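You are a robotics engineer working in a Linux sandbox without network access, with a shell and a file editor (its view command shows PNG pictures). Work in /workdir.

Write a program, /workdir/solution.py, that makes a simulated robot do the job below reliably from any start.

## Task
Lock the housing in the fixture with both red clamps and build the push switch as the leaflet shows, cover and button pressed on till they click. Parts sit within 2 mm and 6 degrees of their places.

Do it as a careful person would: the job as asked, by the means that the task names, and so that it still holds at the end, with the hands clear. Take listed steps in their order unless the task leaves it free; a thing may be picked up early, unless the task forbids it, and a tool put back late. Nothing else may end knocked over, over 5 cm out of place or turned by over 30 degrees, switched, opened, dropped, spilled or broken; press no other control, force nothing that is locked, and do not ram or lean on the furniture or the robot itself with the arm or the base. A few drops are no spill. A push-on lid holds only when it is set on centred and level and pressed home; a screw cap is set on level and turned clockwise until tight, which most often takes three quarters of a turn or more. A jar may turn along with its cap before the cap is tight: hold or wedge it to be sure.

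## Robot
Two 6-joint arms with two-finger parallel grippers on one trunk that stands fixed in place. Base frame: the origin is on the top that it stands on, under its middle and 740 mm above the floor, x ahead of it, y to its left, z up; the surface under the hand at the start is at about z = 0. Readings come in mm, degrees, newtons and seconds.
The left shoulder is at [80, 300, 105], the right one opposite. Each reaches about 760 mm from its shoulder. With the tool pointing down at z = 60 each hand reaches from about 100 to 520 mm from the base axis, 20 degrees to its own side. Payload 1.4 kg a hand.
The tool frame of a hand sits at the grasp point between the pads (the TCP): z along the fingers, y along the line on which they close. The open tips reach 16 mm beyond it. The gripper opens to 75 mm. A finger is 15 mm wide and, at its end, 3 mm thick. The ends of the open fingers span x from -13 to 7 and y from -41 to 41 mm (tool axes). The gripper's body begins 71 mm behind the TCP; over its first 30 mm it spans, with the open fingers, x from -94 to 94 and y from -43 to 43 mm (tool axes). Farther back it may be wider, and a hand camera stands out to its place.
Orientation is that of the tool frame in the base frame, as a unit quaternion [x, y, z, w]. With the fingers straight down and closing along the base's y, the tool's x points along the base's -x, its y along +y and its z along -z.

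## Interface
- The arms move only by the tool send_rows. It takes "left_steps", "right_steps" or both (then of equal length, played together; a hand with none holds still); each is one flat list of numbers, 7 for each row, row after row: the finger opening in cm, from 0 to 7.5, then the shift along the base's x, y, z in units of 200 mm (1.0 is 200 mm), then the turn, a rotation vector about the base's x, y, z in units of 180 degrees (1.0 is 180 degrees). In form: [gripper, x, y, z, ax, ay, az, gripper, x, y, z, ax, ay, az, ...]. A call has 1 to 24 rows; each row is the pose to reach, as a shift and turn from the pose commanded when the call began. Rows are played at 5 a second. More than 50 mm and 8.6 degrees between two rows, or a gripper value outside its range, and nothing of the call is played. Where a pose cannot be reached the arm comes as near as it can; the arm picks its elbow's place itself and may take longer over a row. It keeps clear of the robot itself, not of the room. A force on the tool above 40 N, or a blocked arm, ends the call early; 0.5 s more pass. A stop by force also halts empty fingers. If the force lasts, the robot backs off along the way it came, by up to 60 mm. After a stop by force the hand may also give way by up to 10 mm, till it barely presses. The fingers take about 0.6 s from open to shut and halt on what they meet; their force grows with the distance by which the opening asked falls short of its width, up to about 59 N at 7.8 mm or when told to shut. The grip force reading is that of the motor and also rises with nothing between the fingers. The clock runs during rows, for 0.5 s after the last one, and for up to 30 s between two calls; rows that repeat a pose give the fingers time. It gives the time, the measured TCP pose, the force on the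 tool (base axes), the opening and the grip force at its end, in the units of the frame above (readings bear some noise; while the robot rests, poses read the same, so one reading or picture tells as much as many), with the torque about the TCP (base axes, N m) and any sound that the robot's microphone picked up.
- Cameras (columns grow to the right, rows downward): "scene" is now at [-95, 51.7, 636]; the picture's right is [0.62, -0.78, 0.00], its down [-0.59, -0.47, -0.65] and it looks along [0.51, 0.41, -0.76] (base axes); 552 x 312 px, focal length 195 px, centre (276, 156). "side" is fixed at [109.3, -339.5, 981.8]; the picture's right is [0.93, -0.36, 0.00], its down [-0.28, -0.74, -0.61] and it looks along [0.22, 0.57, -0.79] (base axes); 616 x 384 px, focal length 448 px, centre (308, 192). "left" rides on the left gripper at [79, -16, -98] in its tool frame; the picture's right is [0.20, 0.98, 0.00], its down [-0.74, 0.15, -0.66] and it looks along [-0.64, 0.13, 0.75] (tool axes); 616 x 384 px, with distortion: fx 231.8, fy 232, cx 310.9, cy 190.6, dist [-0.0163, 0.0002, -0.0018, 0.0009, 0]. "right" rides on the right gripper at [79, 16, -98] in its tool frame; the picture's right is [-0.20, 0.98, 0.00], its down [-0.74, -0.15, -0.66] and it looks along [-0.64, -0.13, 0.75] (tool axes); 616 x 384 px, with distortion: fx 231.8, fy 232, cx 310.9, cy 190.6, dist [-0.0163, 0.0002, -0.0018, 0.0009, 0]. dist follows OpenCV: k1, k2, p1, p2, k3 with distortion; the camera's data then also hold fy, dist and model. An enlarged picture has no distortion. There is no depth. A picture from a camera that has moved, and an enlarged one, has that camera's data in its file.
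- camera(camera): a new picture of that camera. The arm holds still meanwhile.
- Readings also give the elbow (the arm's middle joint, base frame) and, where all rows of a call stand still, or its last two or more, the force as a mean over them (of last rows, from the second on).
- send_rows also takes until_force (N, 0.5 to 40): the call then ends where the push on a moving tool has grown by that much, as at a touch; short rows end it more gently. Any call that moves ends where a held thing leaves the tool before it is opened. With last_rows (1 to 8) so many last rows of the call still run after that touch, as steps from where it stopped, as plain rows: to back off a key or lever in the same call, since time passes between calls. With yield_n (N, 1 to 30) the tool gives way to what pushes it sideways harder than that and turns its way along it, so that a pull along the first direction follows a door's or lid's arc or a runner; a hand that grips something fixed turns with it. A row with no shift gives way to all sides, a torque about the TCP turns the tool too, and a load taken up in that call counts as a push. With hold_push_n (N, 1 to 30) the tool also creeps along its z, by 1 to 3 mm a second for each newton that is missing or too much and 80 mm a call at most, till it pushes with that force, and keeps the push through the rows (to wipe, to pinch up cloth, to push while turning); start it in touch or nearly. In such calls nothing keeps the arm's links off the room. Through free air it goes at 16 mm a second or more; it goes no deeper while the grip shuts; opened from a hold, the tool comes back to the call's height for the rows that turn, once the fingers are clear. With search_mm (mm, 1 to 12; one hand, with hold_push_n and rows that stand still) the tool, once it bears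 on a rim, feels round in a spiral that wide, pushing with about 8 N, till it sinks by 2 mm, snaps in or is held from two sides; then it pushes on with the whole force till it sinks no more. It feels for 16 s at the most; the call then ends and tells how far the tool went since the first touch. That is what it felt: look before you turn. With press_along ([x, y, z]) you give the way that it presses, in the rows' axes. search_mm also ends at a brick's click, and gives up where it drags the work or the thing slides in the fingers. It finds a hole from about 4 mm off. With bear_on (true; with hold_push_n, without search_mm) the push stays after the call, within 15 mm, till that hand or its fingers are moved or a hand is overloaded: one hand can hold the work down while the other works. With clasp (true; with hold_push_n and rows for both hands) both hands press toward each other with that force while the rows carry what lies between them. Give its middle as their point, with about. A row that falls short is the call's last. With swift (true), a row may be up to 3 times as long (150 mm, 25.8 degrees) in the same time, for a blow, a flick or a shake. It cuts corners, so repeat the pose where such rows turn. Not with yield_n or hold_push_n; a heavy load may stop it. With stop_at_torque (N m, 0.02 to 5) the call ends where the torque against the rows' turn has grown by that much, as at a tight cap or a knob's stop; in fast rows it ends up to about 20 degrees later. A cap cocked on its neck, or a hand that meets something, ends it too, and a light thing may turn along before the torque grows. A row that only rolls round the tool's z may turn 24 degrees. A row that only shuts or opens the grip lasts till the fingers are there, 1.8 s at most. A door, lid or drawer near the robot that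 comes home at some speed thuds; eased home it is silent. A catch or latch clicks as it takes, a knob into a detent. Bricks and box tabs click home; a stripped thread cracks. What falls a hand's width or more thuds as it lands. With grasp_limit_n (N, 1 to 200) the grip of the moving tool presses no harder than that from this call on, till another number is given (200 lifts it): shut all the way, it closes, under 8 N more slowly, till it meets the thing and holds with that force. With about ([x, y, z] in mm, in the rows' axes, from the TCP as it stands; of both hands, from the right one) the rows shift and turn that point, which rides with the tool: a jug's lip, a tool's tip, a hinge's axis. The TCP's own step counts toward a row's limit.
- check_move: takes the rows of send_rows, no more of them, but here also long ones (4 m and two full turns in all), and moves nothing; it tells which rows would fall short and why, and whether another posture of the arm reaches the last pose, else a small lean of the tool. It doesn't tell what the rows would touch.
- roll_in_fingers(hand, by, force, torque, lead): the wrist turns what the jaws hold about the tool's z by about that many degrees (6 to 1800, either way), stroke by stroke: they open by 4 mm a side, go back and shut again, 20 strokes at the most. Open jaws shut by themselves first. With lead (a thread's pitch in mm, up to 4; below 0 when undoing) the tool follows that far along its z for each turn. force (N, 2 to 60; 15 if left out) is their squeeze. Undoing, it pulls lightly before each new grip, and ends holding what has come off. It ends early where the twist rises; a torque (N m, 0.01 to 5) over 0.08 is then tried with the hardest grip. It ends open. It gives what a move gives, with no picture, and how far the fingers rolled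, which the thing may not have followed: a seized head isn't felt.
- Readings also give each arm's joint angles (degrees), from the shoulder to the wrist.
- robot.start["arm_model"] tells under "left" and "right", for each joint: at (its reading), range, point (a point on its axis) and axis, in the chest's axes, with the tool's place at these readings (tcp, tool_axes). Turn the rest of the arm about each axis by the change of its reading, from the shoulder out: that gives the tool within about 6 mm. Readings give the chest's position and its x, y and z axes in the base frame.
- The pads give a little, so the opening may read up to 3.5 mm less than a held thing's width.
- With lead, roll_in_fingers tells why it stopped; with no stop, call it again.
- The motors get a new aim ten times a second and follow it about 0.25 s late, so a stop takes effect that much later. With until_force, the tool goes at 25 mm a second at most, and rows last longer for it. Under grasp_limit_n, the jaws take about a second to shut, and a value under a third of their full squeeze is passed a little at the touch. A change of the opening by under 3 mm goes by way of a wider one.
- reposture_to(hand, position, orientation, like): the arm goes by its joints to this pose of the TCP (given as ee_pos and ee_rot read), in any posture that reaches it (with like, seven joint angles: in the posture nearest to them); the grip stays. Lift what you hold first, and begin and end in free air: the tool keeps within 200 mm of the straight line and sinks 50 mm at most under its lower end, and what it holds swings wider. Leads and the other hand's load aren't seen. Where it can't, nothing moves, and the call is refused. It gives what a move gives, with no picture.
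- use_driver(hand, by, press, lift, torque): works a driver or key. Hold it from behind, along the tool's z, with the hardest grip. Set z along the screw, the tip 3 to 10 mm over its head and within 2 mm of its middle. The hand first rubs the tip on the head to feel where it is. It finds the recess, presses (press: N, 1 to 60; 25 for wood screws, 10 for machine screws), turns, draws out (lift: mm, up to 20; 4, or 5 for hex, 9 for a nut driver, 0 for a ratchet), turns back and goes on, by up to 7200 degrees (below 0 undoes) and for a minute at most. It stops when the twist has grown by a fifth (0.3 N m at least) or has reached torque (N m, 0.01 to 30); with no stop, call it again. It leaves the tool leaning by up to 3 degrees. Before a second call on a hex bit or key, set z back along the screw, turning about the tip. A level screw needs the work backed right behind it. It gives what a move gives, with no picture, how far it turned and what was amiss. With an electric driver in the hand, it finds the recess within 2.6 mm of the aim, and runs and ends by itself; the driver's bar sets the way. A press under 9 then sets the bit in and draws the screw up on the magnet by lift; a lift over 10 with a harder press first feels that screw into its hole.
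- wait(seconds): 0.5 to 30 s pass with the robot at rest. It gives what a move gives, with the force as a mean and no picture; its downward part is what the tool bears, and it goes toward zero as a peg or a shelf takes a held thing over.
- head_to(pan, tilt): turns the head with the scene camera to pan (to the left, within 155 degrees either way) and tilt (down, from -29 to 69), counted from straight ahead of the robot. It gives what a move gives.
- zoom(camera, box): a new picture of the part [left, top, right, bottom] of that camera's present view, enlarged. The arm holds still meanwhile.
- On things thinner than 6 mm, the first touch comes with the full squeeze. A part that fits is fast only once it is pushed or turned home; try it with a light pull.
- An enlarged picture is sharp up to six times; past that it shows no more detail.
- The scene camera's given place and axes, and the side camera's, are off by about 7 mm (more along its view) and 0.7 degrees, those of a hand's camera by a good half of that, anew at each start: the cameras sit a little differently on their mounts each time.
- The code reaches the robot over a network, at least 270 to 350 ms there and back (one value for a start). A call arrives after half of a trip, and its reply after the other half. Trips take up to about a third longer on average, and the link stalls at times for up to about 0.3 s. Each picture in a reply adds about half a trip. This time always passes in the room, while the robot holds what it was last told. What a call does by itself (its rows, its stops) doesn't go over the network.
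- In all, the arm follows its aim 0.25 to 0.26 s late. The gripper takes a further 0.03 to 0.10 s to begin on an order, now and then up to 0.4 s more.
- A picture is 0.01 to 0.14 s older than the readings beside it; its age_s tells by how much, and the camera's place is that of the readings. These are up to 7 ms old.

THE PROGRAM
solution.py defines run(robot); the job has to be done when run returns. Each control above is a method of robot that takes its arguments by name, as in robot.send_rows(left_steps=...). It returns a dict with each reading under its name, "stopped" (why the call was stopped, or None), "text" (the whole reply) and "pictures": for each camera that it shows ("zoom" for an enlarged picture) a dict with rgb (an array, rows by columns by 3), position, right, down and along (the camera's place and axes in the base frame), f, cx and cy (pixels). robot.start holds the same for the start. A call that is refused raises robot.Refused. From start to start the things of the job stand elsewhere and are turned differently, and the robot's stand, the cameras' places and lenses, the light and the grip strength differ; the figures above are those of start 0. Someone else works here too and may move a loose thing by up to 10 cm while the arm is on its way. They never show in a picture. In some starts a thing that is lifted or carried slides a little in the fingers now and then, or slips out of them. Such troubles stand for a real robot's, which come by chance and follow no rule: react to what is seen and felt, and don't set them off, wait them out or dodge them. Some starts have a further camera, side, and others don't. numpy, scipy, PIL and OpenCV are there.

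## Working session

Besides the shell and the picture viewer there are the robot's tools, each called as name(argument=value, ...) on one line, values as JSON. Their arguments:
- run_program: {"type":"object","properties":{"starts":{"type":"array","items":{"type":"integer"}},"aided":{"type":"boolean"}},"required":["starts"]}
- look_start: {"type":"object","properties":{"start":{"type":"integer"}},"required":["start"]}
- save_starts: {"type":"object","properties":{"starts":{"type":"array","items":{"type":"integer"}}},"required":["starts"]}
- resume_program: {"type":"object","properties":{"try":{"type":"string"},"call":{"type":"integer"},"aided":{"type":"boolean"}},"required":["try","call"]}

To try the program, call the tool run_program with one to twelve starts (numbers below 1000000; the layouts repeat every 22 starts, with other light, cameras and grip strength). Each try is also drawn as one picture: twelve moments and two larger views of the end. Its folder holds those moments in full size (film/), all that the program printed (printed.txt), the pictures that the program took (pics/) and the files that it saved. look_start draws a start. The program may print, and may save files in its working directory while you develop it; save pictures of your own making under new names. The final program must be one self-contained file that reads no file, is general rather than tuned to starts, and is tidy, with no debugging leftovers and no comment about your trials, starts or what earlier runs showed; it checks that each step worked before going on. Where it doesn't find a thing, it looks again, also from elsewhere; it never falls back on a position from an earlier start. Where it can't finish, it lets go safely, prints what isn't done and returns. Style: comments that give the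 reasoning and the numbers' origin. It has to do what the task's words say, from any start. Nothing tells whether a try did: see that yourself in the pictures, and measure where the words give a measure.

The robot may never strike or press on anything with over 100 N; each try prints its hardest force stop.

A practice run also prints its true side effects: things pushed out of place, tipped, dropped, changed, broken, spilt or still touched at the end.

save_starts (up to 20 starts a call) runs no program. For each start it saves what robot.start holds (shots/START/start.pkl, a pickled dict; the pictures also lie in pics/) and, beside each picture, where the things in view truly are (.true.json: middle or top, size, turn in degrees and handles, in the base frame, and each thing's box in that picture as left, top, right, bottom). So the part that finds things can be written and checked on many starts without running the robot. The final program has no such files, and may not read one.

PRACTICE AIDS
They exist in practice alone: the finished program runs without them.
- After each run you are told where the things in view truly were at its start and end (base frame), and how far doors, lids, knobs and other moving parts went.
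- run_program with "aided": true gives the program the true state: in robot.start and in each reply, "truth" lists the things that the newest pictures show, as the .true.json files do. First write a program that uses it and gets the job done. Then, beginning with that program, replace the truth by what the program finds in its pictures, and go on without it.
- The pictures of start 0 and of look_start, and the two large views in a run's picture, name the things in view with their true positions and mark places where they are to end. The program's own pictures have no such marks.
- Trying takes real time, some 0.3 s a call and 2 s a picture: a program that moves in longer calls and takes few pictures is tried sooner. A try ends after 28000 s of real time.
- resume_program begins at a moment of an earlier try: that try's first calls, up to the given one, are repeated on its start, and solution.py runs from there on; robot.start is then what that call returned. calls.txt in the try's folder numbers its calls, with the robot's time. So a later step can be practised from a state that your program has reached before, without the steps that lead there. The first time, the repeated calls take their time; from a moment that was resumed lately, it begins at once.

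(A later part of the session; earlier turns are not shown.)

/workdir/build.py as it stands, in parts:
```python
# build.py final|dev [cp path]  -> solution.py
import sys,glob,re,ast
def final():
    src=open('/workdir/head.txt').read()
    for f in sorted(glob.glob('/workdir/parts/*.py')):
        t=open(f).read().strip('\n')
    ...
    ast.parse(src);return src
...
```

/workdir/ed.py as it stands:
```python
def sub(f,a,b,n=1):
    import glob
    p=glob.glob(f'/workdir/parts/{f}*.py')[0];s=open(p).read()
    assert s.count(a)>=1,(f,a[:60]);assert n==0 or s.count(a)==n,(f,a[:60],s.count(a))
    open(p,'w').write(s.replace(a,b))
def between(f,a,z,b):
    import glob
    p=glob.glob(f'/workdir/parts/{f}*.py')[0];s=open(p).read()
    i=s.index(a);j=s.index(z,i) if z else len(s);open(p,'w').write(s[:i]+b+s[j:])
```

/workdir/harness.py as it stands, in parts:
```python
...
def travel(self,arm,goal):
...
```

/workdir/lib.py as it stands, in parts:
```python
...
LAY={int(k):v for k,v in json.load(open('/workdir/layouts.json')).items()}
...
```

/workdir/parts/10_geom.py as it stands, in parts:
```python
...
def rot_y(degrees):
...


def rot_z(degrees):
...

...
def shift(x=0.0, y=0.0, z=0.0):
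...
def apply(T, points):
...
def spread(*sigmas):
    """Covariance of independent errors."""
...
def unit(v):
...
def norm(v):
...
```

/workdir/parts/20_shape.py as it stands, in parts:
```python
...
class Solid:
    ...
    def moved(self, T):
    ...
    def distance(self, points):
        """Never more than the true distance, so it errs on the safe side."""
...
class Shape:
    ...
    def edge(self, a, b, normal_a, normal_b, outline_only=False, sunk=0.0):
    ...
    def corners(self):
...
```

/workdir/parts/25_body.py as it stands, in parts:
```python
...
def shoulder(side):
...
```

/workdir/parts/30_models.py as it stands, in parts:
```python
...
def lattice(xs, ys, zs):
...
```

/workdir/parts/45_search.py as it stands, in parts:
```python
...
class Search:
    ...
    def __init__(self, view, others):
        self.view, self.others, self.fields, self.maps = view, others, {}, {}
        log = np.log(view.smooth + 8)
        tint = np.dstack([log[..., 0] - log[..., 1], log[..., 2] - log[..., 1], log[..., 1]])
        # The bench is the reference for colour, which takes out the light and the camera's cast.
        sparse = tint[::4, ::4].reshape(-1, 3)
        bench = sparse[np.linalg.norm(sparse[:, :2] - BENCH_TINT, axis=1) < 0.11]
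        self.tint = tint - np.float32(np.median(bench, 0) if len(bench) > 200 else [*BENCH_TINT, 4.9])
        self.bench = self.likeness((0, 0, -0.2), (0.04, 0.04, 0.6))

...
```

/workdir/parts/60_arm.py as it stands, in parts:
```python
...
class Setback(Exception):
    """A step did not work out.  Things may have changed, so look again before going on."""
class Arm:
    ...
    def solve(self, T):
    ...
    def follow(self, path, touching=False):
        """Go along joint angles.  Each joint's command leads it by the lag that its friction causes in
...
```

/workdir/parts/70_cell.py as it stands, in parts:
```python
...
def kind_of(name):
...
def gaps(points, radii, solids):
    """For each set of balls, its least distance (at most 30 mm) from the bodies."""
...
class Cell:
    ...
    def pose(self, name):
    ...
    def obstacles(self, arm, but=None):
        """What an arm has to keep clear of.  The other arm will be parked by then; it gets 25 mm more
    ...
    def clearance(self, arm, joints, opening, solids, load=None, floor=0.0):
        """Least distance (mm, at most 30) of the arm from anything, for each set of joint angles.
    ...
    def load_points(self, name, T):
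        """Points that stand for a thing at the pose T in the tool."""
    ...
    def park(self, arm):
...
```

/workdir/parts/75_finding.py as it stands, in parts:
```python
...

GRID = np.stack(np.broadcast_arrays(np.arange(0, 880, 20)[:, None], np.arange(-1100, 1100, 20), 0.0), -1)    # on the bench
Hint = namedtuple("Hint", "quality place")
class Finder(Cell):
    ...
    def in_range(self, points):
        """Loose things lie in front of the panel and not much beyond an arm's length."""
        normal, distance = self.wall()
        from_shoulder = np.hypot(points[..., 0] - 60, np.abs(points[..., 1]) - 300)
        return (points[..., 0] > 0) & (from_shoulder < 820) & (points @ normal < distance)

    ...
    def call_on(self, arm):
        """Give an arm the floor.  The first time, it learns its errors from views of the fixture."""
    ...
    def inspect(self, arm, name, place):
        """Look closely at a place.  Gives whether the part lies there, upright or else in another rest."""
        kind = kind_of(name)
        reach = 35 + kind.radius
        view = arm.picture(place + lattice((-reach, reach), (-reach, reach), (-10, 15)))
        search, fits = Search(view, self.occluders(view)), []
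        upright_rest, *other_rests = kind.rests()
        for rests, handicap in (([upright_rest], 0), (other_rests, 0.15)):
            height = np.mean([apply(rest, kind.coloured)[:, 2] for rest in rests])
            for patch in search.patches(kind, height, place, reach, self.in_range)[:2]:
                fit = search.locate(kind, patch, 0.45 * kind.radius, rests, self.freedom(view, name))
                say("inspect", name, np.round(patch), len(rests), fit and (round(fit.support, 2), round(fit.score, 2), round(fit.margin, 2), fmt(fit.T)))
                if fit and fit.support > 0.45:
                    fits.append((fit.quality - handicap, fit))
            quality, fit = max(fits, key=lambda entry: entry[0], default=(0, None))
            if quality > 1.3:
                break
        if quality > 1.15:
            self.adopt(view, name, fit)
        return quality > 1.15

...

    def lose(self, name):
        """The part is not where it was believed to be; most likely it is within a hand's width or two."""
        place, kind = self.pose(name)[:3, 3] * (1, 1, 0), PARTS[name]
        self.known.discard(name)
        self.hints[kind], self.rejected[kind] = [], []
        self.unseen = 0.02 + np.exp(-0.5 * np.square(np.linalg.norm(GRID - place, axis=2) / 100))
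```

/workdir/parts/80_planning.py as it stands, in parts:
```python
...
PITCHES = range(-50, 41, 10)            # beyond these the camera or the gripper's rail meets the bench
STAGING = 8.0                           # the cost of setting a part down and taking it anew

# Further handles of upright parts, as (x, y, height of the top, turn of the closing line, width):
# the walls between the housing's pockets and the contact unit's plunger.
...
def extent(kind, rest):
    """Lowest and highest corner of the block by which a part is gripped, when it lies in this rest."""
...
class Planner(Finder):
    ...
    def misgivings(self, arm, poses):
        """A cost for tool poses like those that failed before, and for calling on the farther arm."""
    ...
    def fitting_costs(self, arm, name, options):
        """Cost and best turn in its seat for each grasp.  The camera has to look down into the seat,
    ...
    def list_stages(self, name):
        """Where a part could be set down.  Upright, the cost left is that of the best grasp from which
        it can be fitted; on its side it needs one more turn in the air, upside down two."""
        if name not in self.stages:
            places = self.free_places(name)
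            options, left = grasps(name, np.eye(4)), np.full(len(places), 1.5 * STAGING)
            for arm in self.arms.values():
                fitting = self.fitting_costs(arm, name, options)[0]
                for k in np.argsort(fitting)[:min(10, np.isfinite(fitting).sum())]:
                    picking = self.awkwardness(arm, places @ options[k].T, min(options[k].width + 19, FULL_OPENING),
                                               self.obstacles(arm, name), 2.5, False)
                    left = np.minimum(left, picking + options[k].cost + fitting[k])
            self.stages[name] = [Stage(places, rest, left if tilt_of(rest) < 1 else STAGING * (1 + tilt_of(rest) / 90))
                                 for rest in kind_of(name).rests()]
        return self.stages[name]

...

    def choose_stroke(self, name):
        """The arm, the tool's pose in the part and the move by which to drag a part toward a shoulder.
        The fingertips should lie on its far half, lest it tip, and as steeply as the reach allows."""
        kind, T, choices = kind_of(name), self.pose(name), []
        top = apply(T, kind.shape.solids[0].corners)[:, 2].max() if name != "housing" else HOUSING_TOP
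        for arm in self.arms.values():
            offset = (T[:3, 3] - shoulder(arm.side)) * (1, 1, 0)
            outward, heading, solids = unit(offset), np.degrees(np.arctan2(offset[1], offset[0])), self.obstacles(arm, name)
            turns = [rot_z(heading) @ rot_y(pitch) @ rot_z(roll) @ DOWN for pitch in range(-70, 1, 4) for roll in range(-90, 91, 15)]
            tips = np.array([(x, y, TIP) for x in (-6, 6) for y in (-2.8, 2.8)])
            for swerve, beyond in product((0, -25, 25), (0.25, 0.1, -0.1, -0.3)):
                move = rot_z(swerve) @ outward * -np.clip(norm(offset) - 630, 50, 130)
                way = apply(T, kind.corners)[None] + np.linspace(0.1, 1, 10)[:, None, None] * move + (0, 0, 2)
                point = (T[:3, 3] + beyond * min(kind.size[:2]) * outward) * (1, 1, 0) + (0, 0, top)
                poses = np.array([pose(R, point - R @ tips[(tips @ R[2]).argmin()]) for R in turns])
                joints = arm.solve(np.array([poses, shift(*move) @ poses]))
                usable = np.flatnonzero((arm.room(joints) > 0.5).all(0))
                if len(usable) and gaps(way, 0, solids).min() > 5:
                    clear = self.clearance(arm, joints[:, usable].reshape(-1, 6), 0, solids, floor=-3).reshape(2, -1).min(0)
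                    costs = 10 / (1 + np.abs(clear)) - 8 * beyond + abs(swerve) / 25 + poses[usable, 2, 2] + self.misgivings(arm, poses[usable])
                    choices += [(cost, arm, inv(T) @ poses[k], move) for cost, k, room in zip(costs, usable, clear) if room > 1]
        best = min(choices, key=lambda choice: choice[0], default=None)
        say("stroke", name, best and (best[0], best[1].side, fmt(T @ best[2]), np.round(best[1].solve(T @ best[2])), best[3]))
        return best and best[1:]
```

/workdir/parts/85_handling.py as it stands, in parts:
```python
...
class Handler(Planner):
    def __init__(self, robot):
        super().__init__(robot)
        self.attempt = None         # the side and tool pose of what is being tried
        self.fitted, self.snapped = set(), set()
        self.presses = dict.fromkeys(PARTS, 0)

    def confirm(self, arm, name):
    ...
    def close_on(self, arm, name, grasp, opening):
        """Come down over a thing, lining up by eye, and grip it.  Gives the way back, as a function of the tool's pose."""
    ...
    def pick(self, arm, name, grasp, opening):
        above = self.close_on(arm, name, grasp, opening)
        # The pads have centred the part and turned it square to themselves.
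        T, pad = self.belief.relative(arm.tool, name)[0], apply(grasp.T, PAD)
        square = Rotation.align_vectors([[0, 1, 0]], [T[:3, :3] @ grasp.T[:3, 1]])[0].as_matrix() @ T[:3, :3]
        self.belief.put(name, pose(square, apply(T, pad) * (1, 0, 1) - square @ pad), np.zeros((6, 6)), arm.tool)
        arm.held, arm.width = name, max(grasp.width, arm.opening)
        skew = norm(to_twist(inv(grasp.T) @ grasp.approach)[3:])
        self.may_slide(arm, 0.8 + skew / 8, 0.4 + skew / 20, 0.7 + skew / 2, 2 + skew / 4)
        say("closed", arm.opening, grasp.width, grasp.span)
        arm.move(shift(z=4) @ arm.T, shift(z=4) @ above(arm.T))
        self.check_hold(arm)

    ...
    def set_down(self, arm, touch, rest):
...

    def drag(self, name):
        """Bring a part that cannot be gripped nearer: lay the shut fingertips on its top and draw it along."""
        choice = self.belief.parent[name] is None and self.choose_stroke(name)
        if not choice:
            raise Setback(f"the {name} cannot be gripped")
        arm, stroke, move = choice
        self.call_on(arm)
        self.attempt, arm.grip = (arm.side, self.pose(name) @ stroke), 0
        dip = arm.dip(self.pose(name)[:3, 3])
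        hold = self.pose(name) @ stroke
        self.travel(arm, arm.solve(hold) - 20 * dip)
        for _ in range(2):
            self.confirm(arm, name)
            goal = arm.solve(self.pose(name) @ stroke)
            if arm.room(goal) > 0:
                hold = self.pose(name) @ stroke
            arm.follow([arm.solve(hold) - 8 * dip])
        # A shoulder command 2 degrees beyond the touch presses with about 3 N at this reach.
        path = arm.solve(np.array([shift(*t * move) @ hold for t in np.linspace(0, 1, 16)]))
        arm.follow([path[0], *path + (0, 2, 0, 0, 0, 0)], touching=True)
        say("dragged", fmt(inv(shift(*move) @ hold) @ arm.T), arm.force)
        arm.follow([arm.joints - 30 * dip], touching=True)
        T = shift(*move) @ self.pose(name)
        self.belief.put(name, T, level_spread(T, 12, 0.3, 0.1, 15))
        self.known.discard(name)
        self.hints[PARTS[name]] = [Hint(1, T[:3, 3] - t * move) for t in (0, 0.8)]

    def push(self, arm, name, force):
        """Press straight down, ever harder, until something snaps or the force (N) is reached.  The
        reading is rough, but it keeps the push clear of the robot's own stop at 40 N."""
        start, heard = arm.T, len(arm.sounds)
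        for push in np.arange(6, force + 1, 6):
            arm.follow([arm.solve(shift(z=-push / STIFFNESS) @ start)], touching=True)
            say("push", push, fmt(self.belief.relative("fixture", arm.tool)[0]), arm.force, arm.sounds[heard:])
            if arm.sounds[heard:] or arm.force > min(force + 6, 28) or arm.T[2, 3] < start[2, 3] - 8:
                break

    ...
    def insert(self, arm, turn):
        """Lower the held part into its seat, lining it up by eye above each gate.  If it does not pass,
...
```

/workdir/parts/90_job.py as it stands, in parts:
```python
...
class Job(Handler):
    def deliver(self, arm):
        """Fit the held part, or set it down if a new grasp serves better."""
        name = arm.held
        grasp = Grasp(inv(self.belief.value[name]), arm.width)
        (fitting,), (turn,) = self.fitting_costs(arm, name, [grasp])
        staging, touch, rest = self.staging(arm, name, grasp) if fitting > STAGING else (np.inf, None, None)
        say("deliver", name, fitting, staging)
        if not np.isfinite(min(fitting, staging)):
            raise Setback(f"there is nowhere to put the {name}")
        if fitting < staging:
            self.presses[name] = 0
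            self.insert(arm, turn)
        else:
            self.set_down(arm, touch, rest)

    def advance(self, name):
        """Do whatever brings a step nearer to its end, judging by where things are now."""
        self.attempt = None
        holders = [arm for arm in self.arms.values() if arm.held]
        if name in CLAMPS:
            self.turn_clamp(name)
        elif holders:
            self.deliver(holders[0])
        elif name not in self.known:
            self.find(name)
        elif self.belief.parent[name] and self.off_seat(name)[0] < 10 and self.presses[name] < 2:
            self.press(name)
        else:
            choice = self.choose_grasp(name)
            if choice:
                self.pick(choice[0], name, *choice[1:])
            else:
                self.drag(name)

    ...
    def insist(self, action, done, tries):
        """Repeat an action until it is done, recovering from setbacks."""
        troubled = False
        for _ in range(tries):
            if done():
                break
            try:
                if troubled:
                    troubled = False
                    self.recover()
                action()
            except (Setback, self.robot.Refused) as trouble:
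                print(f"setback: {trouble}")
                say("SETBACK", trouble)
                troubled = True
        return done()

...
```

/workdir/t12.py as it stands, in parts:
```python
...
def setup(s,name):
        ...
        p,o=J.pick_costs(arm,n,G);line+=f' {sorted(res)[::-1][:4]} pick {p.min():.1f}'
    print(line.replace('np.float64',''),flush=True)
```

View /workdir/v/a.png

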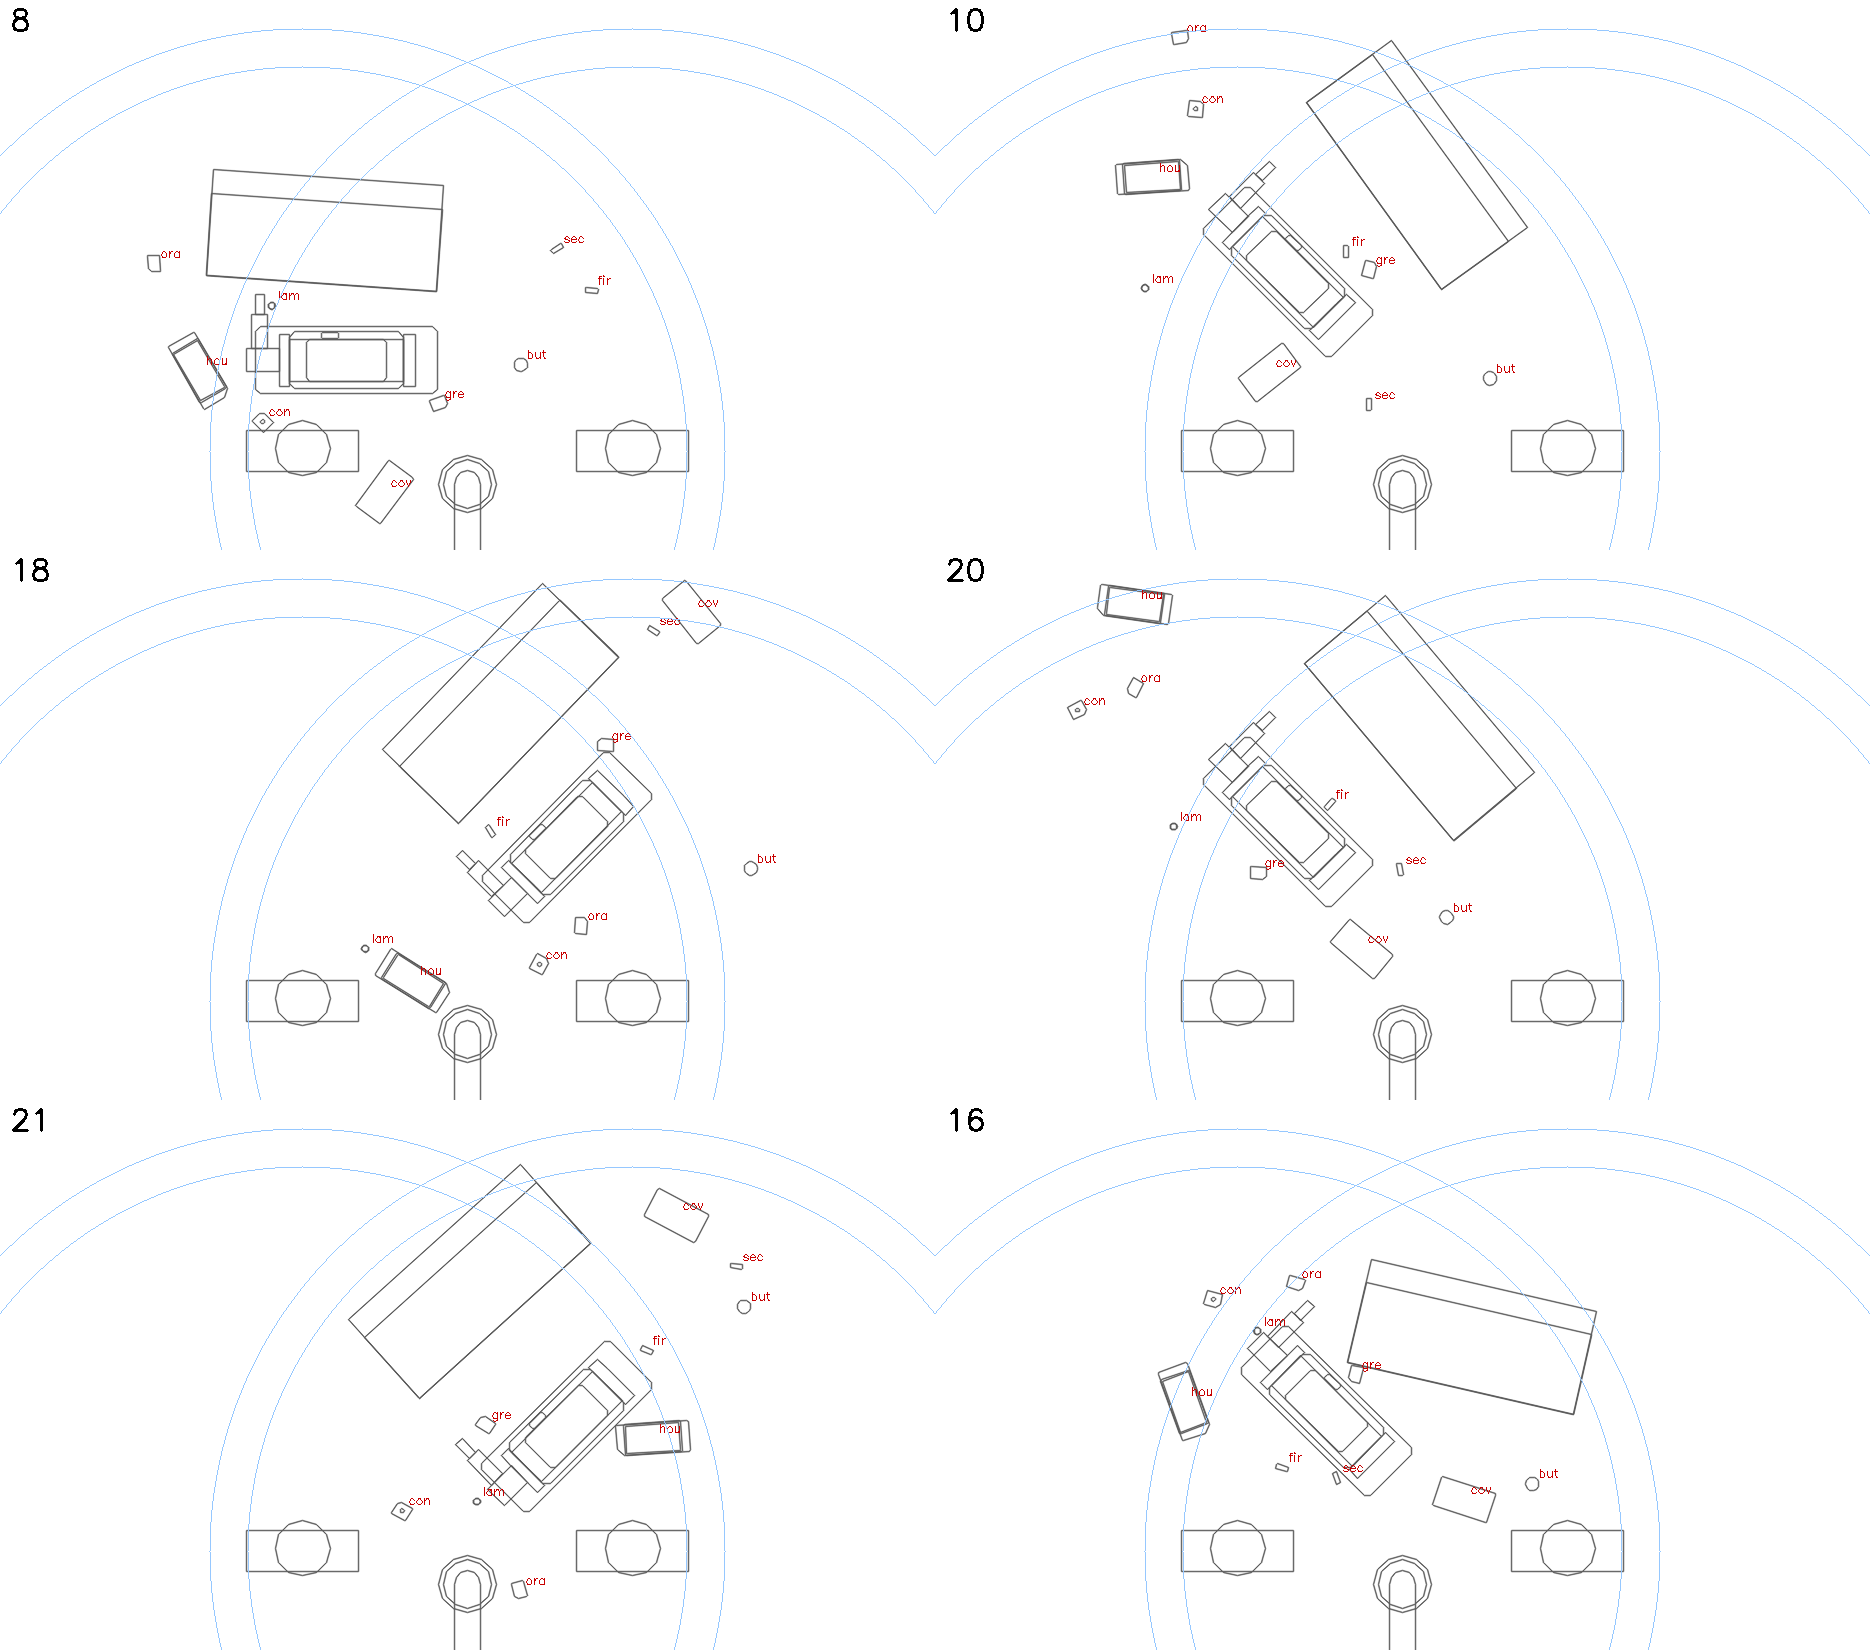

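```bash
cd /workdir && cat runs/03[1-4]*/trace.txt | sed 's/np.float64//g;s/np.float32//g' | grep inspect | cut -c1-150 | head -70; python3 - <<'EOF'
from lib import *
for s in range(22):
    for t in LAY[s]:
        if 'yaw' in t and t['centre'][0]<60: print(s,t['name'],t['centre'])
print(LAY[16])
EOF
cat t12.py
```

```text
[ 39] inspect button [195.  65.   8.] 1 ((0.86), (0.96), (1.82), '(196.6 66.0 -3.2 | -0.6 0.4 -8.0)')
[ 41] inspect orange terminal [594. 339.  12.] 1 ((0.88), (0.89), (0.62), '(595.9 335.7 3.7 | -1.0 -0.6 163.4)')
[ 41] inspect orange terminal [606. 321.  12.] 1 ((0.88), (0.89), (0.81), '(595.9 335.7 3.7 | -1.0 -0.6 163.4)')
[ 43] inspect green terminal [204. -21.  12.] 1 ((0.83), (0.86), (1.68), '(207.8 -24.4 0.8 | -0.1 -0.3 -57.1)')
[ 45] inspect cover [203. 310.  10.] 1 ((0.93), (0.95), (0.23), '(199.9 297.3 -0.3 | -0.6 0.1 -114.4)')
[ 47] inspect lamp [680. 332.  24.] 1 ((0.58), (0.86), (1.44), '(679.3 331.9 -2.5 | 0.0 -0.1 -1.4)')
[ 49] inspect first cord grip [202. 180.  12.] 1 ((0.72), (0.79), (1.51), '(208.8 177.3 0.2 | 0.3 -0.0 135.5)')
[ 49] inspect first cord grip [263. 175.  12.] 1 ((0.24), (0.56), (0.21), '(269.1 180.2 -0.4 | -0.7 -0.3 44.9)')
[ 51] inspect second cord grip [407. 120.  12.] 1 ((0.63), (0.82), (0.0), '(411.2 124.2 0.3 | -0.2 0.1 -7.1)')
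[ 53] inspect housing [470. 578.   7.] 1 ((0.77), (0.88), (0.33), '(473.3 577.6 0.8 | -0.4 -0.4 172.9)')
[ 55] inspect contact unit [410. 614.   9.] 1 None
[ 55] inspect contact unit [350. 725.   9.] 1 None
[ 55] inspect contact unit [407. 614.  17.] 5 ((0.47), (0.56), (0.32), '(413.1 603.4 39.1 | 15.1 177.8 -4.1)')
[ 61] inspect contact unit [490. 186.   9.] 1 ((0.59), (0.72), (0.3), '(483.8 197.6 -2.8 | -0.2 0.4 -149.6)')
[ 61] inspect contact unit [475. 201.   9.] 1 ((0.59), (0.72), (0.3), '(483.8 197.6 -2.8 | -0.2 0.3 -149.6)')
[ 40] inspect button [323. -12.   8.] 1 ((0.71), (0.9), (1.61), '(322.5 -9.0 -2.3 | 0.0 0.5 5.5)')
[ 42] inspect cover [137. 152.  10.] 1 ((0.82), (0.95), (0.21), '(121.9 146.6 3.2 | 0.2 0.8 14.9)')
[ 44] inspect orange terminal [372. 375.  12.] 1 ((0.83), (0.88), (0.72), '(377.7 377.7 1.3 | 0.4 -0.3 141.3)')
[ 44] inspect orange terminal [381. 363.  12.] 1 ((0.36), (0.56), (0.01), '(375.2 374.7 1.4 | 0.2 0.3 -38.7)')
[ 46] inspect lamp [371. 615.  24.] 1 ((0.57), (0.85), (1.42), '(366.1 615.1 2.6 | 0.3 -0.2 3.4)')
[ 48] inspect housing [ 81. 559.   7.] 1 ((0.78), (0.85), (0.31), '(92.2 549.1 6.5 | 0.9 -0.3 140.9)')
[ 51] inspect green terminal [ 151. -128.   12.] 1 ((0.72), (0.84), (0.56), '(145.7 -113.8 3.9 | 1.7 0.3 164.8)')
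[ 51] inspect green terminal [ 142. -110.   12.] 1 ((0.72), (0.84), (0.62), '(145.7 -113.8 3.9 | 1.7 0.3 164.8)')
[ 53] inspect first cord grip [ 349. -125.   12.] 1 ((0.72), (0.81), (1.54), '(344.4 -123.3 0.1 | -0.2 0.1 133.2)')
[ 55] inspect second cord grip [51. 12. 12.] 1 ((0.28), (0.43), (0.05), '(43.7 5.9 0.1 | 0.0 0.0 177.4)')
[ 55] inspect second cord grip [105.  70.  12.] 1 ((0.65), (0.88), (1.53), '(99.7 66.1 0.9 | -0.1 -0.2 52.7)')
[ 58] inspect contact unit [279. 481.   9.] 1 ((0.69), (0.71), (0.43), '(277.9 474.7 0.9 | 0.8 -0.8 108.3)')
[444] inspect button [468. 135.   8.] 1 None
[444] inspect button [468. 144.  10.] 2 None
[444] inspect button [465. 117.  10.] 2 None
[458] inspect button [  80. -234.    8.] 1 None
[458] inspect button [  80. -246.   10.] 2 None
[509] inspect button [ 96. 251.   8.] 1 None
[509] inspect button [ 99. 347.   8.] 1 None
[509] inspect button [ 96. 251.  10.] 2 None
[509] inspect button [ 99. 347.  10.] 2 None
[ 24] inspect orange terminal [780. 404.  12.] 1 ((0.45), (0.76), (0.06), '(791.1 403.0 1.5 | -1.4 -0.9 178.5)')
[ 24] inspect orange terminal [816. 419.  12.] 1 ((0.2), (0.52), (0.0), '(806.7 408.3 -1.1 | 0.4 -0.3 138.1)')
[ 24] inspect orange terminal [780. 395.  13.] 5 ((0.62), (0.86), (0.33), '(785.7 408.2 9.3 | 125.1 -3.1 128.9)')
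[ 24] inspect orange terminal [816. 422.  13.] 5 ((0.25), (0.54), (0.03), '(823.1 413.2 9.3 | -127.0 -0.0 123.9)')
[ 36] inspect orange terminal [770. 413.  12.] 1 ((0.49), (0.86), (0.13), '(788.3 406.7 -1.8 | 1.3 -0.1 176.7)')
[ 36] inspect orange terminal [788. 401.  12.] 1 ((0.49), (0.86), (0.13), '(788.2 406.7 -1.8 | 1.3 -0.3 176.9)')
[ 44] inspect orange terminal [769. 406.  12.] 1 ((0.39), (0.76), (0.03), '(779.4 402.5 1.1 | -1.0 -0.8 177.0)')
[ 44] inspect orange terminal [802. 409.  12.] 1 ((0.28), (0.49), (0.06), '(791.8 407.9 -0.2 | 0.2 0.1 -26.8)')
[ 44] inspect orange terminal [766. 394.  13.] 5 ((0.39), (0.76), (0.0), '(768.6 408.5 20.0 | 92.7 1.5 -0.9)')
[ 44] inspect orange terminal [802. 418.  13.] 5 ((0.24), (0.68), (0.08), '(789.0 393.9 11.9 | -70.7 73.1 70.8)')
[ 48] inspect orange terminal [770. 395.  12.] 1 ((0.44), (0.76), (0.11), '(779.8 401.0 2.4 | -1.4 -1.0 176.8)')
[ 48] inspect orange terminal [809. 422.  12.] 1 None
[ 48] inspect orange terminal [770. 404.  13.] 5 ((0.46), (0.69), (0.01), '(767.8 381.3 20.2 | 5.3 125.6 126.3)')
[ 48] inspect orange terminal [806. 407.  13.] 5 ((0.29), (0.53), (0.06), '(808.6 408.2 11.5 | -123.8 4.2 123.5)')
[ 22] inspect cover [ 754. -429.   10.] 1 ((0.85), (0.82), (0.21), '(758.5 -412.6 0.3 | 0.4 -0.5 -142.3)')
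[ 31] inspect cover [ 757. -431.   10.] 1 ((0.85), (0.82), (0.22), '(758.8 -412.5 0.4 | 0.5 -0.3 -141.9)')
[ 40] inspect cover [ 757. -431.   10.] 1 ((0.85), (0.82), (0.22), '(759.2 -412.1 0.6 | 0.5 -0.2 -142.1)')
[ 20] inspect housing [804. 505.   7.] 1 ((0.47), (0.8), (0.23), '(793.5 489.6 3.8 | 2.3 3.1 -96.5)')
[ 20] inspect housing [768. 469.  41.] 5 ((0.38), (0.71), (0.11), '(788.9 480.9 22.6 | -110.8 139.0 -3.8)')
[ 20] inspect housing [822. 595.  41.] 5 None
[ 29] inspect housing [687. 477.   7.] 1 ((0.7), (0.75), (0.23), '(679.4 458.3 1.2 | 0.8 -0.9 -92.5)')
[ 38] inspect housing [644. 447.   7.] 1 ((0.67), (0.84), (0.26), '(642.1 470.3 1.3 | 1.0 -1.0 -92.0)')
7 button cap [31.0, 181.0, 8.0]
8 switch cover [-15.0, 151.0, 10.0]
21 orange mains terminal [-11.0, -94.0, 13.0]
[{'name': 'long switch housing', 'centre': [331.0, 396.0, 11.0], 'size': [132.0, 56.0, 22.0], 'yaw': 20.0, 'tilt': 0, 'foot_top_z': [0.0, 22.0]}, {'name': 'orange mains terminal', 'centre': [547.0, 194.0, 13.0], 'size': [22.0, 29.0, 25.0], 'yaw': -17.0, 'tilt': 0, 'foot_top_z': [0.0, 25.0]}, {'name': 'green load terminal', 'centre': [381.0, 85.0, 15.0], 'size': [22.0, 29.0, 25.0], 'yaw': -103.0, 'tilt': 90, 'foot_top_z': [0.0, 29.0]}, {'name': 'contact unit', 'centre': [518.0, 344.0, 20.0], 'size': [26.0, 29.0, 39.0], 'yaw': -15.0, 'tilt': 0, 'foot_top_z': [0.0, 39.0]}, {'name': 'cord grip', 'centre': [211.0, 219.0, 12.0], 'size': [22.0, 9.0, 24.0], 'yaw': -107.0, 'tilt': 0, 'foot_top_z': [0.0, 24.0]}, {'name': 'cord grip', 'centre': [193.0, 120.0, 12.0], 'size': [22.0, 9.0, 24.0], 'yaw': 23.0, 'tilt': 0, 'foot_top_z': [0.0, 24.0]}, {'name': 'pilot lamp', 'centre': [460.0, 264.0, 16.0], 'size': [12.0, 12.0, 32.0], 'yaw': 93.0, 'tilt': 0, 'foot_top_z': [0.0, 32.0]}, {'name': 'switch cover', 'centre':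 [153.0, -112.0, 10.0], 'size': [104.0, 56.0, 19.0], 'yaw': -108.0, 'tilt': 0, 'foot_top_z': [0.0, 19.0]}, {'name': 'button cap', 'centre': [182.0, -236.0, 8.0], 'size': [24.0, 24.0, 15.0], 'yaw': -148.0, 'tilt': 0, 'foot_top_z': [0.0, 15.0]}, {'name': 'left swing clamp', 'centre': [371.0, 199.0, 83.0], 'handles': [[373.0, 197.0, 91.0]], 'moves': 'turns', 'axis': [0.0, 0.0, 1.0], 'pivot': [373.0, 197.0, 71.0], 'now': 0.0, 'shut_open': [90.0, 0.0]}, {'name': 'leaflet', 'centre': [449.0, -127.0, 133.0], 'size': [420.0, 193.0, 265.0], 'yaw': -103.0, 'tilt': 0, 'foot_top_z': [0.0, 265.0]}, {'name': 'right swing clamp', 'centre': [253.0, 82.0, 83.0], 'handles': [[255.0, 80.0, 91.0]], 'moves': 'turns', 'axis': [0.0, 0.0, -1.0], 'pivot': [256.0, 79.0, 71.0], 'now': 0.0, 'shut_open': [90.0, 0.0]}]
from t10 import *
lib.say=lambda *a: None
def setup(s,name):
    J=offline(s)
    for n in PARTS:
        if n==name: return J
        J.belief.put(n,upright(SEATS[n].x,SEATS[n].y,0,SEATS[n].z),np.eye(6)*.1,SEATS[n].base);J.known.add(n)
        if n=='housing':
            for c,e in CLAMPS.items(): J.belief.put(c,clamp_pose(e,90),np.eye(6)*.1,'fixture');J.known.add(c)
if __name__=='__main__':
  for s,k in [a.split(':') for a in sys.argv[1:]]:
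    n=next(p for p in PARTS if p.startswith(k));J=setup(int(s),n);T=J.pose(n);G=grasps(n,T);line=f'{s} {n} at {np.round(T[:2,3])} fixt {np.round(apply(inv(J.pose("fixture")),T[:3,3])[:2])}'
    for arm in J.arms.values():
        P=np.array([T@g.T for g in G]);q=np.stack([arm.solve(backed_off(P,d,False)) for d in(0,15,40)],1);ok=arm.room(q).min(1)>1
        if not ok.any(): continue
        line+=f'\n   {arm.side} kin {ok.sum()}'
        res=[]
        for k in np.flatnonzero(ok):
            op=min(G[k].width+7,75);B=hand_balls(op,arm.mount);F=link_frames(arm.side,q[k]);pts=carried(F[-1],B)
            d={m:gaps(pts,B[:,3],[x.moved(J.pose(m)) for x in kind_of(m).shape.solids]).min() for m in J.known-{n}}
            d['stand']=gaps(pts,B[:,3],STAND).min();d['guard']=arm.guard(q[k],op).min();d['floor']=(pts[...,2]-B[:,3]).min()+3;d['all']=J.clearance(arm,q[k],op,J.obstacles(arm,n),floor=-3).min()+1e-6
            m=min(d,key=d.get);res.append((round(d[m],1),m,round(180-tilt_of(G[k].T))))
        p,o=J.pick_costs(arm,n,G);line+=f' {sorted(res)[::-1][:4]} pick {p.min():.1f}'
    print(line.replace('np.float64',''),flush=True)
```

```bash
cd /workdir && cp -r parts parts_bak_ctx7 && python3 - <<'EOF'
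from ed import *
sub('75','np.arange(0, 880, 20)[:, None]','np.arange(-120, 880, 20)[:, None]')
sub('75','(points[..., 0] > 0) &','(points[..., 0] > -120) &')
sub('75','(other_rests, 0.15)','(other_rests, 0.1)')
sub('75','if quality > 1.3:','if quality > 1.55:')
between('80','    def choose_stroke(self, name):',None,'''    def unease(self, name, places):
        """How badly (mm) places on the bench suit a part: beyond a steep hand's reach, close to a shoulder, or hemmed in."""
        reach = np.min([np.linalg.norm((places - shoulder(side))[:, :2], axis=1) for side in SIDES], 0)
        room = np.min([solid.distance(places * (1, 1, 0) + (0, 0, 5)) for solid in self.solids((*SIDES, name))], 0)
        return np.maximum(reach - 480, 0) + np.maximum(200 - reach, 0) + np.maximum(45 - room, 0)

    def choose_stroke(self, name):
        """The arm, the tool's pose in the part and the move by which to rake a part to a better place.
        The shut fingers lie on its trailing edge with their tips 7 mm beyond.  Where that is out of reach
        they lie on its top, where they catch in a pocket or tip it over, which brings it nearer too."""
        kind, T, trials = kind_of(name), self.pose(name), []
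        own, top = [solid.moved(T) for solid in kind.shape.solids], extent(kind, T)[1][2]
        middle, steps = own[0].middle * (1, 1, 0) + (0, 0, top - 3), np.arange(0, 106, 15)[:, None]
        tips, outline = lattice((-6, 6), (-2.8, 2.8), [TIP]), self.load_points(name, shift(z=3) @ T)
        for arm, bearing in product(self.arms.values(), range(0, 360, 20)):
            (way, side, _), offset, solids = rot_z(bearing).T, middle - shoulder(arm.side), self.obstacles(arm, name)
            gains = self.unease(name, middle[None]) - self.unease(name, middle + steps * way)
            gains *= (gaps(outline + (steps * way)[:, None], 0, solids) > 3)[[1, *range(1, len(steps))]].cumprod()
            turns = np.array([rot_z(np.degrees(np.arctan2(offset[1], offset[0]))) @ rot_y(pitch) @ rot_z(roll) @ DOWN
                              for pitch in (*range(-72, -40, 3), *range(-40, 41, 10)) for roll in range(-112, 113, 16)])
            lowest = np.array([R @ tips[(tips @ R[2]).argmin()] for R in turns])
            for aside, beyond in product((0, -0.25, 0.25), (7, 3, -6, -14, -24)) if gains.max() > 10 else ():
                ray = middle + aside * np.ptp(outline @ side) * side - np.arange(-40, 80)[:, None] * way
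                within = np.flatnonzero(np.min([solid.distance(ray) for solid in own], 0) < 0.5)
                if len(within) and np.ptp(within) > 8 - beyond:
                    poses = np.array([pose(R, ray[within[-1]] - beyond * way - tip) for R, tip in zip(turns, lowest)])
                    poses = poses[arm.room(arm.solve(poses)) > 0]
                    costs = (7 - beyond) / 4 + 4 * (beyond < 0) + 8 * abs(aside) + poses[:, 2, 2] + self.misgivings(arm, poses)
                    trials += [(cost - gains.max() / 20, cost, arm, tool, way, gains, solids) for cost, tool in zip(costs, poses)]
        best = (np.inf,)
        for bound, cost, arm, tool, way, gains, solids in sorted(trials, key=lambda trial: trial[0]):
            if bound > best[0]:
                break
            raised, joints = arm.solve(shift(z=10) @ tool)[None], arm.solve(np.array([shift(*move) @ tool for move in steps * way]))
            if self.clearance(arm, raised, 0, own)[0] > 0.5:
                clear = np.nan_to_num(np.where(arm.room(joints) > 0, self.clearance(arm, joints, 0, solids, floor=-4), 0))
                gains = gains * (clear > 1).cumprod()
                if gains.max() > 10:
                    cost += 10 / (1 + clear[:gains.argmax() + 1].min()) - gains.max() / 20
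                    best = min(best, (cost, arm, inv(T) @ tool, steps[gains.argmax()] * way), key=lambda choice: choice[0])
        say("stroke", name, best[0], len(trials), len(best) > 1 and (best[1].side, fmt(T @ best[2]), np.round(best[1].solve(T @ best[2])), best[3], apply(best[2], (0, 0, TIP))))
        return best[1:]
''')
between('85','    def drag(self, name):','    def push(self','''    def rake(self, name):
        """Draw a part that cannot be gripped along the bench with the shut fingers."""
        choice = self.belief.parent[name] is None and self.choose_stroke(name)
        if not choice:
            raise Setback(f"the {name} cannot be gripped")
        arm, stroke, move = choice
        self.call_on(arm)
        tool, dip = self.pose(name) @ stroke, arm.dip(self.pose(name)[:3, 3])
        self.attempt, arm.grip = (arm.side, tool), 0
        self.travel(arm, arm.solve(tool) - 25 * dip)
        for _ in range(2):
            self.confirm(arm, name)
            # The picture may show that the edge is a little farther than the arm can go.
            tool = next((T for back in range(0, 9, 2) for T in [shift(*back * unit(move)) @ self.pose(name) @ stroke]
                         if arm.room(arm.solve(T)) > -0.5), tool)
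            arm.follow([arm.solve(tool) - 12 * dip])
        # Aiming at the bench's level makes the fingers bear on the edge with 2 or 3 N.
        path = arm.solve(np.array([shift(*t * move) @ tool for t in np.linspace(0, 1, 16)]))
        arm.follow([path[0], *path + (apply(tool, (0, 0, TIP))[2] - 4) * dip], touching=True)
        say("raked", fmt(inv(shift(*move) @ tool) @ arm.T), arm.force)
        arm.follow([arm.joints - 35 * dip], touching=True)
        self.belief.put(name, shift(*move) @ self.pose(name), spread(12, 12, 1, 1, 1, 15))
        self.lose(name)

''')
sub('90','self.drag(name)','self.rake(name)')
between('75','    def lose(self, name):',None,'''    def lose(self, name):
        """The part is not where it was believed to be; most likely it is within a hand's width or two."""
        place, kind = self.pose(name)[:3, 3] * (1, 1, 0), PARTS[name]
        self.known.discard(name)
        self.hints[kind], self.rejected[kind] = [Hint(0.85, place + (0, 0, 12))], []
        self.unseen = 0.02 + np.exp(-0.5 * np.square(np.linalg.norm(GRID - place, axis=2) / 100))
''')
EOF
cat > t14.py <<'EOF'
from t12 import *
lib.say=print
for s,k in [a.split(':') for a in sys.argv[1:]]:
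    n=next(p for p in PARTS if p.startswith(k));J=setup(int(s),n);t=time.time();print(s,n,fmt(J.pose(n)));J.choose_stroke(n);print(time.time()-t)
EOF
python3 t14.py 8:con 10:ora 18:cov 20:hou 21:cov; python3 t12.py 8:con
```

```text
8 contact unit (113.0 372.0 0.0 | 0.0 0.0 135.0)
stroke contact unit 4.450339276189044 20368 ('left', '(118.5 359.7 37.8 | -81.9 -149.7 45.4)', array([ 35., -11.,  51., -11., -10., -95.]), array([52.5 , 90.93,  0.  ]), array([-13.87,  12.37,  24.42]))
62.685054779052734
10 orange terminal (812.0 404.0 0.0 | 0.0 0.0 11.0)
stroke orange terminal -0.3401505320782693 1541 ('left', '(809.9 388.2 31.1 | -80.7 83.7 -47.0)', array([ 11.,  83., -66., -86.,  -2.,  79.]), array([-52.5 ,  90.93,   0.  ]), array([  9.24, -15.91,  25.55]))
4.764428615570068
18 cover (767.0 -407.0 0.0 | -0.0 -0.0 -141.0)
stroke cover -3.8077506235222423 8578 ('right', '(793.5 -413.5 26.4 | -73.0 101.6 -53.5)', array([ -5.,  81., -67., -77.,  -3.,  78.]), array([-98.67,  35.91,   0.  ]), array([-25.77,  31.9 ,  19.39]))
4.82215690612793
20 housing (781.0 487.0 0.0 | -0.0 -0.0 -98.0)
stroke housing 1.9037805079532242 3242 ('left', '(766.4 538.7 23.4 | 68.3 106.2 56.8)', array([ 16.,  81., -66., -78.,  -1., -80.]), array([-13.02, -73.86,   0.  ]), array([-54.44,  -8.98,  16.39]))
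8.409306049346924
21 cover (670.0 -380.0 0.0 | 0.0 0.0 62.0)
stroke cover -5.58614328595532 21892 ('right', '(704.9 -384.0 31.8 | -127.1 98.4 -37.2)', array([ -3.,  70., -64., -36.,  -2., 108.]), array([-105.,    0.,    0.]), array([ 15.55, -39.95,  18.42]))
7.696470260620117
8 contact unit at [113. 372.] fixt [-152. -112.]
   left kin 75 [((-6.3), 'guard', 40), ((-6.5), 'guard', 30), ((-7.8), 'guard', 20), ((-8.4), 'fixture', 20)] pick inf
   right kin 1 [((-58.0), 'all', 50)] pick inf
```

```bash
cd /workdir && python3 - <<'EOF'
from ed import *
between('80','    def choose_stroke(self, name):',None,'''    def catches(self, name):
        """Where fingertips could rake a part, as (cost, point, direction, gain for each length of stroke).
        They should reach 7 mm beyond its trailing edge.  On its top they only catch in a pocket, or
        tip it over, which brings it nearer too."""
        T, solids, found = self.pose(name), self.solids((*SIDES, name)), []
        body = [solid.moved(T) for solid in kind_of(name).shape.solids if solid.radius > 9]      # not the plunger
        middle = np.r_[body[0].middle[:2], max(solid.corners[:, 2].max() for solid in body) - 2]
        outline = self.load_points(name, shift(z=3) @ T)
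        for way, side, _ in (rot_z(bearing).T for bearing in range(0, 360, 20)):
            free = gaps(outline + (np.maximum(STROKES, 15)[:, None] * way)[:, None], 0, solids) > 3
            gains = (self.unease(name, middle[None]) - self.unease(name, middle + STROKES[:, None] * way)) * free.cumprod()
            for aside, beyond in product((0, -0.25, 0.25), (7, 3, -6, -14, -24)) if gains.max() > 10 else ():
                ray = middle + aside * np.ptp(outline @ side) * side - np.arange(-40, 80)[:, None] * way
                within = ray[np.min([solid.distance(ray) for solid in body], 0) < 0.5]
                if len(within) > 8 - beyond:
                    found.append(((7 - beyond) / 4 + 2 * (beyond < 0) + 8 * abs(aside), within[-1] - beyond * way, way, gains))
        return sorted(found, key=lambda catch: catch[0] - catch[3].max() / 20)

    def choose_stroke(self, name):
        """The arm, the tool's pose in the part and the move by which to rake a part to a better place.
        A hand that leans should be drawn back along itself, or it may squeeze the part outward."""
        T, tips, best = self.pose(name), lattice((-6, 6), (-2.8, 2.8), [TIP]), (np.inf,)
        own = [solid.moved(T) for solid in kind_of(name).shape.solids]
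        for (cost, point, way, gains), arm in product(self.catches(name), self.arms.values()):
            if cost - gains.max() / 20 > best[0]:
                break
            x, y, _ = point - shoulder(arm.side)
            turns = [rot_z(np.degrees(np.arctan2(y, x))) @ rot_y(pitch) @ rot_z(roll) @ DOWN
                     for pitch in (*range(-72, -40, 3), *range(-40, 41, 10)) for roll in range(-112, 113, 16)]
            poses = np.array([pose(R, point - R @ tips[(tips @ R[2]).argmin()]) for R in turns])
            joints = arm.solve(np.array([shift(*length * way) @ poses for length in STROKES]))
            solids, usable, rooms = self.obstacles(arm, name), np.flatnonzero(arm.room(joints[0]) > 0), np.full(len(poses), 30.0)
            usable = usable[self.clearance(arm, arm.solve(shift(z=8) @ poses[usable]), 0, own) > 0.5]
            costs = cost + 1 + poses[:, 2, 2] + 8 * (np.linalg.norm(poses[:, :2, 2], axis=1) + poses[:, :3, 2] @ way)
            costs += self.misgivings(arm, poses)
            for length, gain, along in zip(STROKES, gains, joints):
                usable = usable[arm.room(along[usable]) > 0]
                rooms[usable] = np.minimum(rooms[usable], self.clearance(arm, along[usable], 0, solids, floor=-4))
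                usable = usable[rooms[usable] > 1]
                for k in usable if gain > 10 else ():
                    best = min(best, (costs[k] + 6 / (1 + rooms[k]) - gain / 20, arm, inv(T) @ poses[k], length * way), key=lambda choice: choice[0])
        say("stroke", name, best[0], len(best) > 1 and (best[1].side, fmt(T @ best[2]), np.round(best[1].solve(T @ best[2])), best[3], apply(best[2], (0, 0, TIP))))
        return best[1:]
''')
sub('80','''STAGING = 8.0                           # the cost of setting a part down and taking it anew
''','''STAGING = 8.0                           # the cost of setting a part down and taking it anew
STROKES = np.arange(0, 106, 15)         # lengths by which a part may be raked; in longer ones it gets away sideways
''')
EOF
python3 t14.py 8:con 10:ora 18:cov 20:hou 21:cov
```

```text
8 contact unit (113.0 372.0 0.0 | 0.0 0.0 135.0)
stroke contact unit 8.413173873030685 ('left', '(122.2 367.0 38.8 | -87.3 -145.3 44.9)', array([ 34., -10.,  49., -10.,  -8., -98.]), array([34.47, 28.93,  0.  ]), array([-10.67,   4.73,  25.42]))
27.020131587982178
10 orange terminal (812.0 404.0 0.0 | 0.0 0.0 11.0)
stroke orange terminal 1.6261900410077565 ('left', '(803.4 408.1 32.1 | -80.7 83.8 -47.1)', array([ 13.,  81., -62., -88.,  -4.,  78.]), array([-105.,    0.,    0.]), array([ 6.66,  4.88, 26.55]))
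11.562733888626099
18 cover (767.0 -407.0 0.0 | -0.0 -0.0 -141.0)
stroke cover -2.532995883295786 ('right', '(789.8 -412.1 27.4 | -72.6 102.0 -53.9)', array([ -4.,  78., -60., -81.,  -4.,  78.]), array([-98.67,  35.91,   0.  ]), array([-23.73,  28.52,  20.39]))
4.170895576477051
20 housing (781.0 487.0 0.0 | -0.0 -0.0 -98.0)
stroke housing 0.5471546953049833 ('left', '(795.0 471.6 29.7 | -68.7 86.7 -34.7)', array([ 17.,  83., -66., -89.,  -4.,  63.]), array([-80.43, -67.49,   0.  ]), array([ 8.08, 29.71, 24.89]))
9.375178813934326
21 cover (670.0 -380.0 0.0 | 0.0 0.0 62.0)
stroke cover -4.759559186128534 ('right', '(706.1 -375.1 32.8 | 136.4 80.3 33.7)', array([ -11.,   70.,  -64.,  -36.,    2., -109.]), array([-105.,    0.,    0.]), array([ 24.03, -36.74,  19.42]))
3.4536144733428955
```

```bash
cd /workdir && python3 - <<'EOF'
from ed import *
sub('80','''        outline = self.load_points(name, shift(z=3) @ T)
''','''        outline = self.load_points(name, shift(z=3) @ T)
        far = min(norm(middle - shoulder(side)) for side in SIDES) > 680
''')
sub('80','product((0, -0.25, 0.25), (7, 3, -6, -14, -24)) if','product((0, -0.25, 0.25), (7, 3, -6, -14, -24) if far else (7,)) if')
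sub('80','arm.solve(shift(z=8) @ poses[usable])','arm.solve(shift(z=10) @ poses[usable])')
sub('85','''        above = self.close_on(arm, name, grasp, opening)
        # The pads''','''        above, self.source = self.close_on(arm, name, grasp, opening), self.pose(name)
        # The pads''')
sub('85','''        self.fitted, self.snapped = set(), set()
''','''        self.source = None          # where the held part came from
        self.fitted, self.snapped = set(), set()
''')
between('90','    def deliver(self, arm):','    def advance(','''    def deliver(self, arm, giving_up=False):
        """Fit the held part, or set it down if a new grasp serves better, at worst where it came from."""
        name = arm.held
        grasp = Grasp(inv(self.belief.value[name]), arm.width)
        (fitting,), (turn,) = ([np.inf], [0]) if giving_up else self.fitting_costs(arm, name, [grasp])
        staging, touch, rest = self.staging(arm, name, grasp) if fitting > STAGING else (np.inf, None, None)
        say("deliver", name, fitting, staging, touch is not None and fmt(touch))
        if fitting < staging:
            self.presses[name] = 0
            self.insert(arm, turn)
        elif np.isfinite(staging):
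            self.set_down(arm, touch, rest)
        else:
            self.set_down(arm, self.source, self.source)

''')
sub('90','''            except (Setback, self.robot.Refused) as trouble:
                print(f"setback: {trouble}")
                say("SETBACK", trouble)
''','''            except Exception as trouble:        # a refused call or a failed computation is a setback too
                print(f"setback: {trouble}")
                say("SETBACK", trouble, "" if isinstance(trouble, Setback) else __import__("traceback").format_exc())
''')
sub('90','''        for arm in self.arms.values():
            self.insist(lambda: self.park(arm), arm.is_parked, 3)
''','''        for arm in self.arms.values():
            self.insist(lambda: self.deliver(arm, giving_up=True), lambda: not arm.held, 3)
            self.insist(lambda: self.park(arm), arm.is_parked, 3)
''')
sub('85','''            raise Setback(f"the {name} cannot be gripped")''','''            self.lose(name)         # a fresh look may show it otherwise
            raise Setback(f"the {name} cannot be gripped")''')
EOF
python3 t14.py 8:con; python3 build.py dev
```

```text
8 contact unit (113.0 372.0 0.0 | 0.0 0.0 135.0)
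stroke contact unit inf False
7.269609689712524
```

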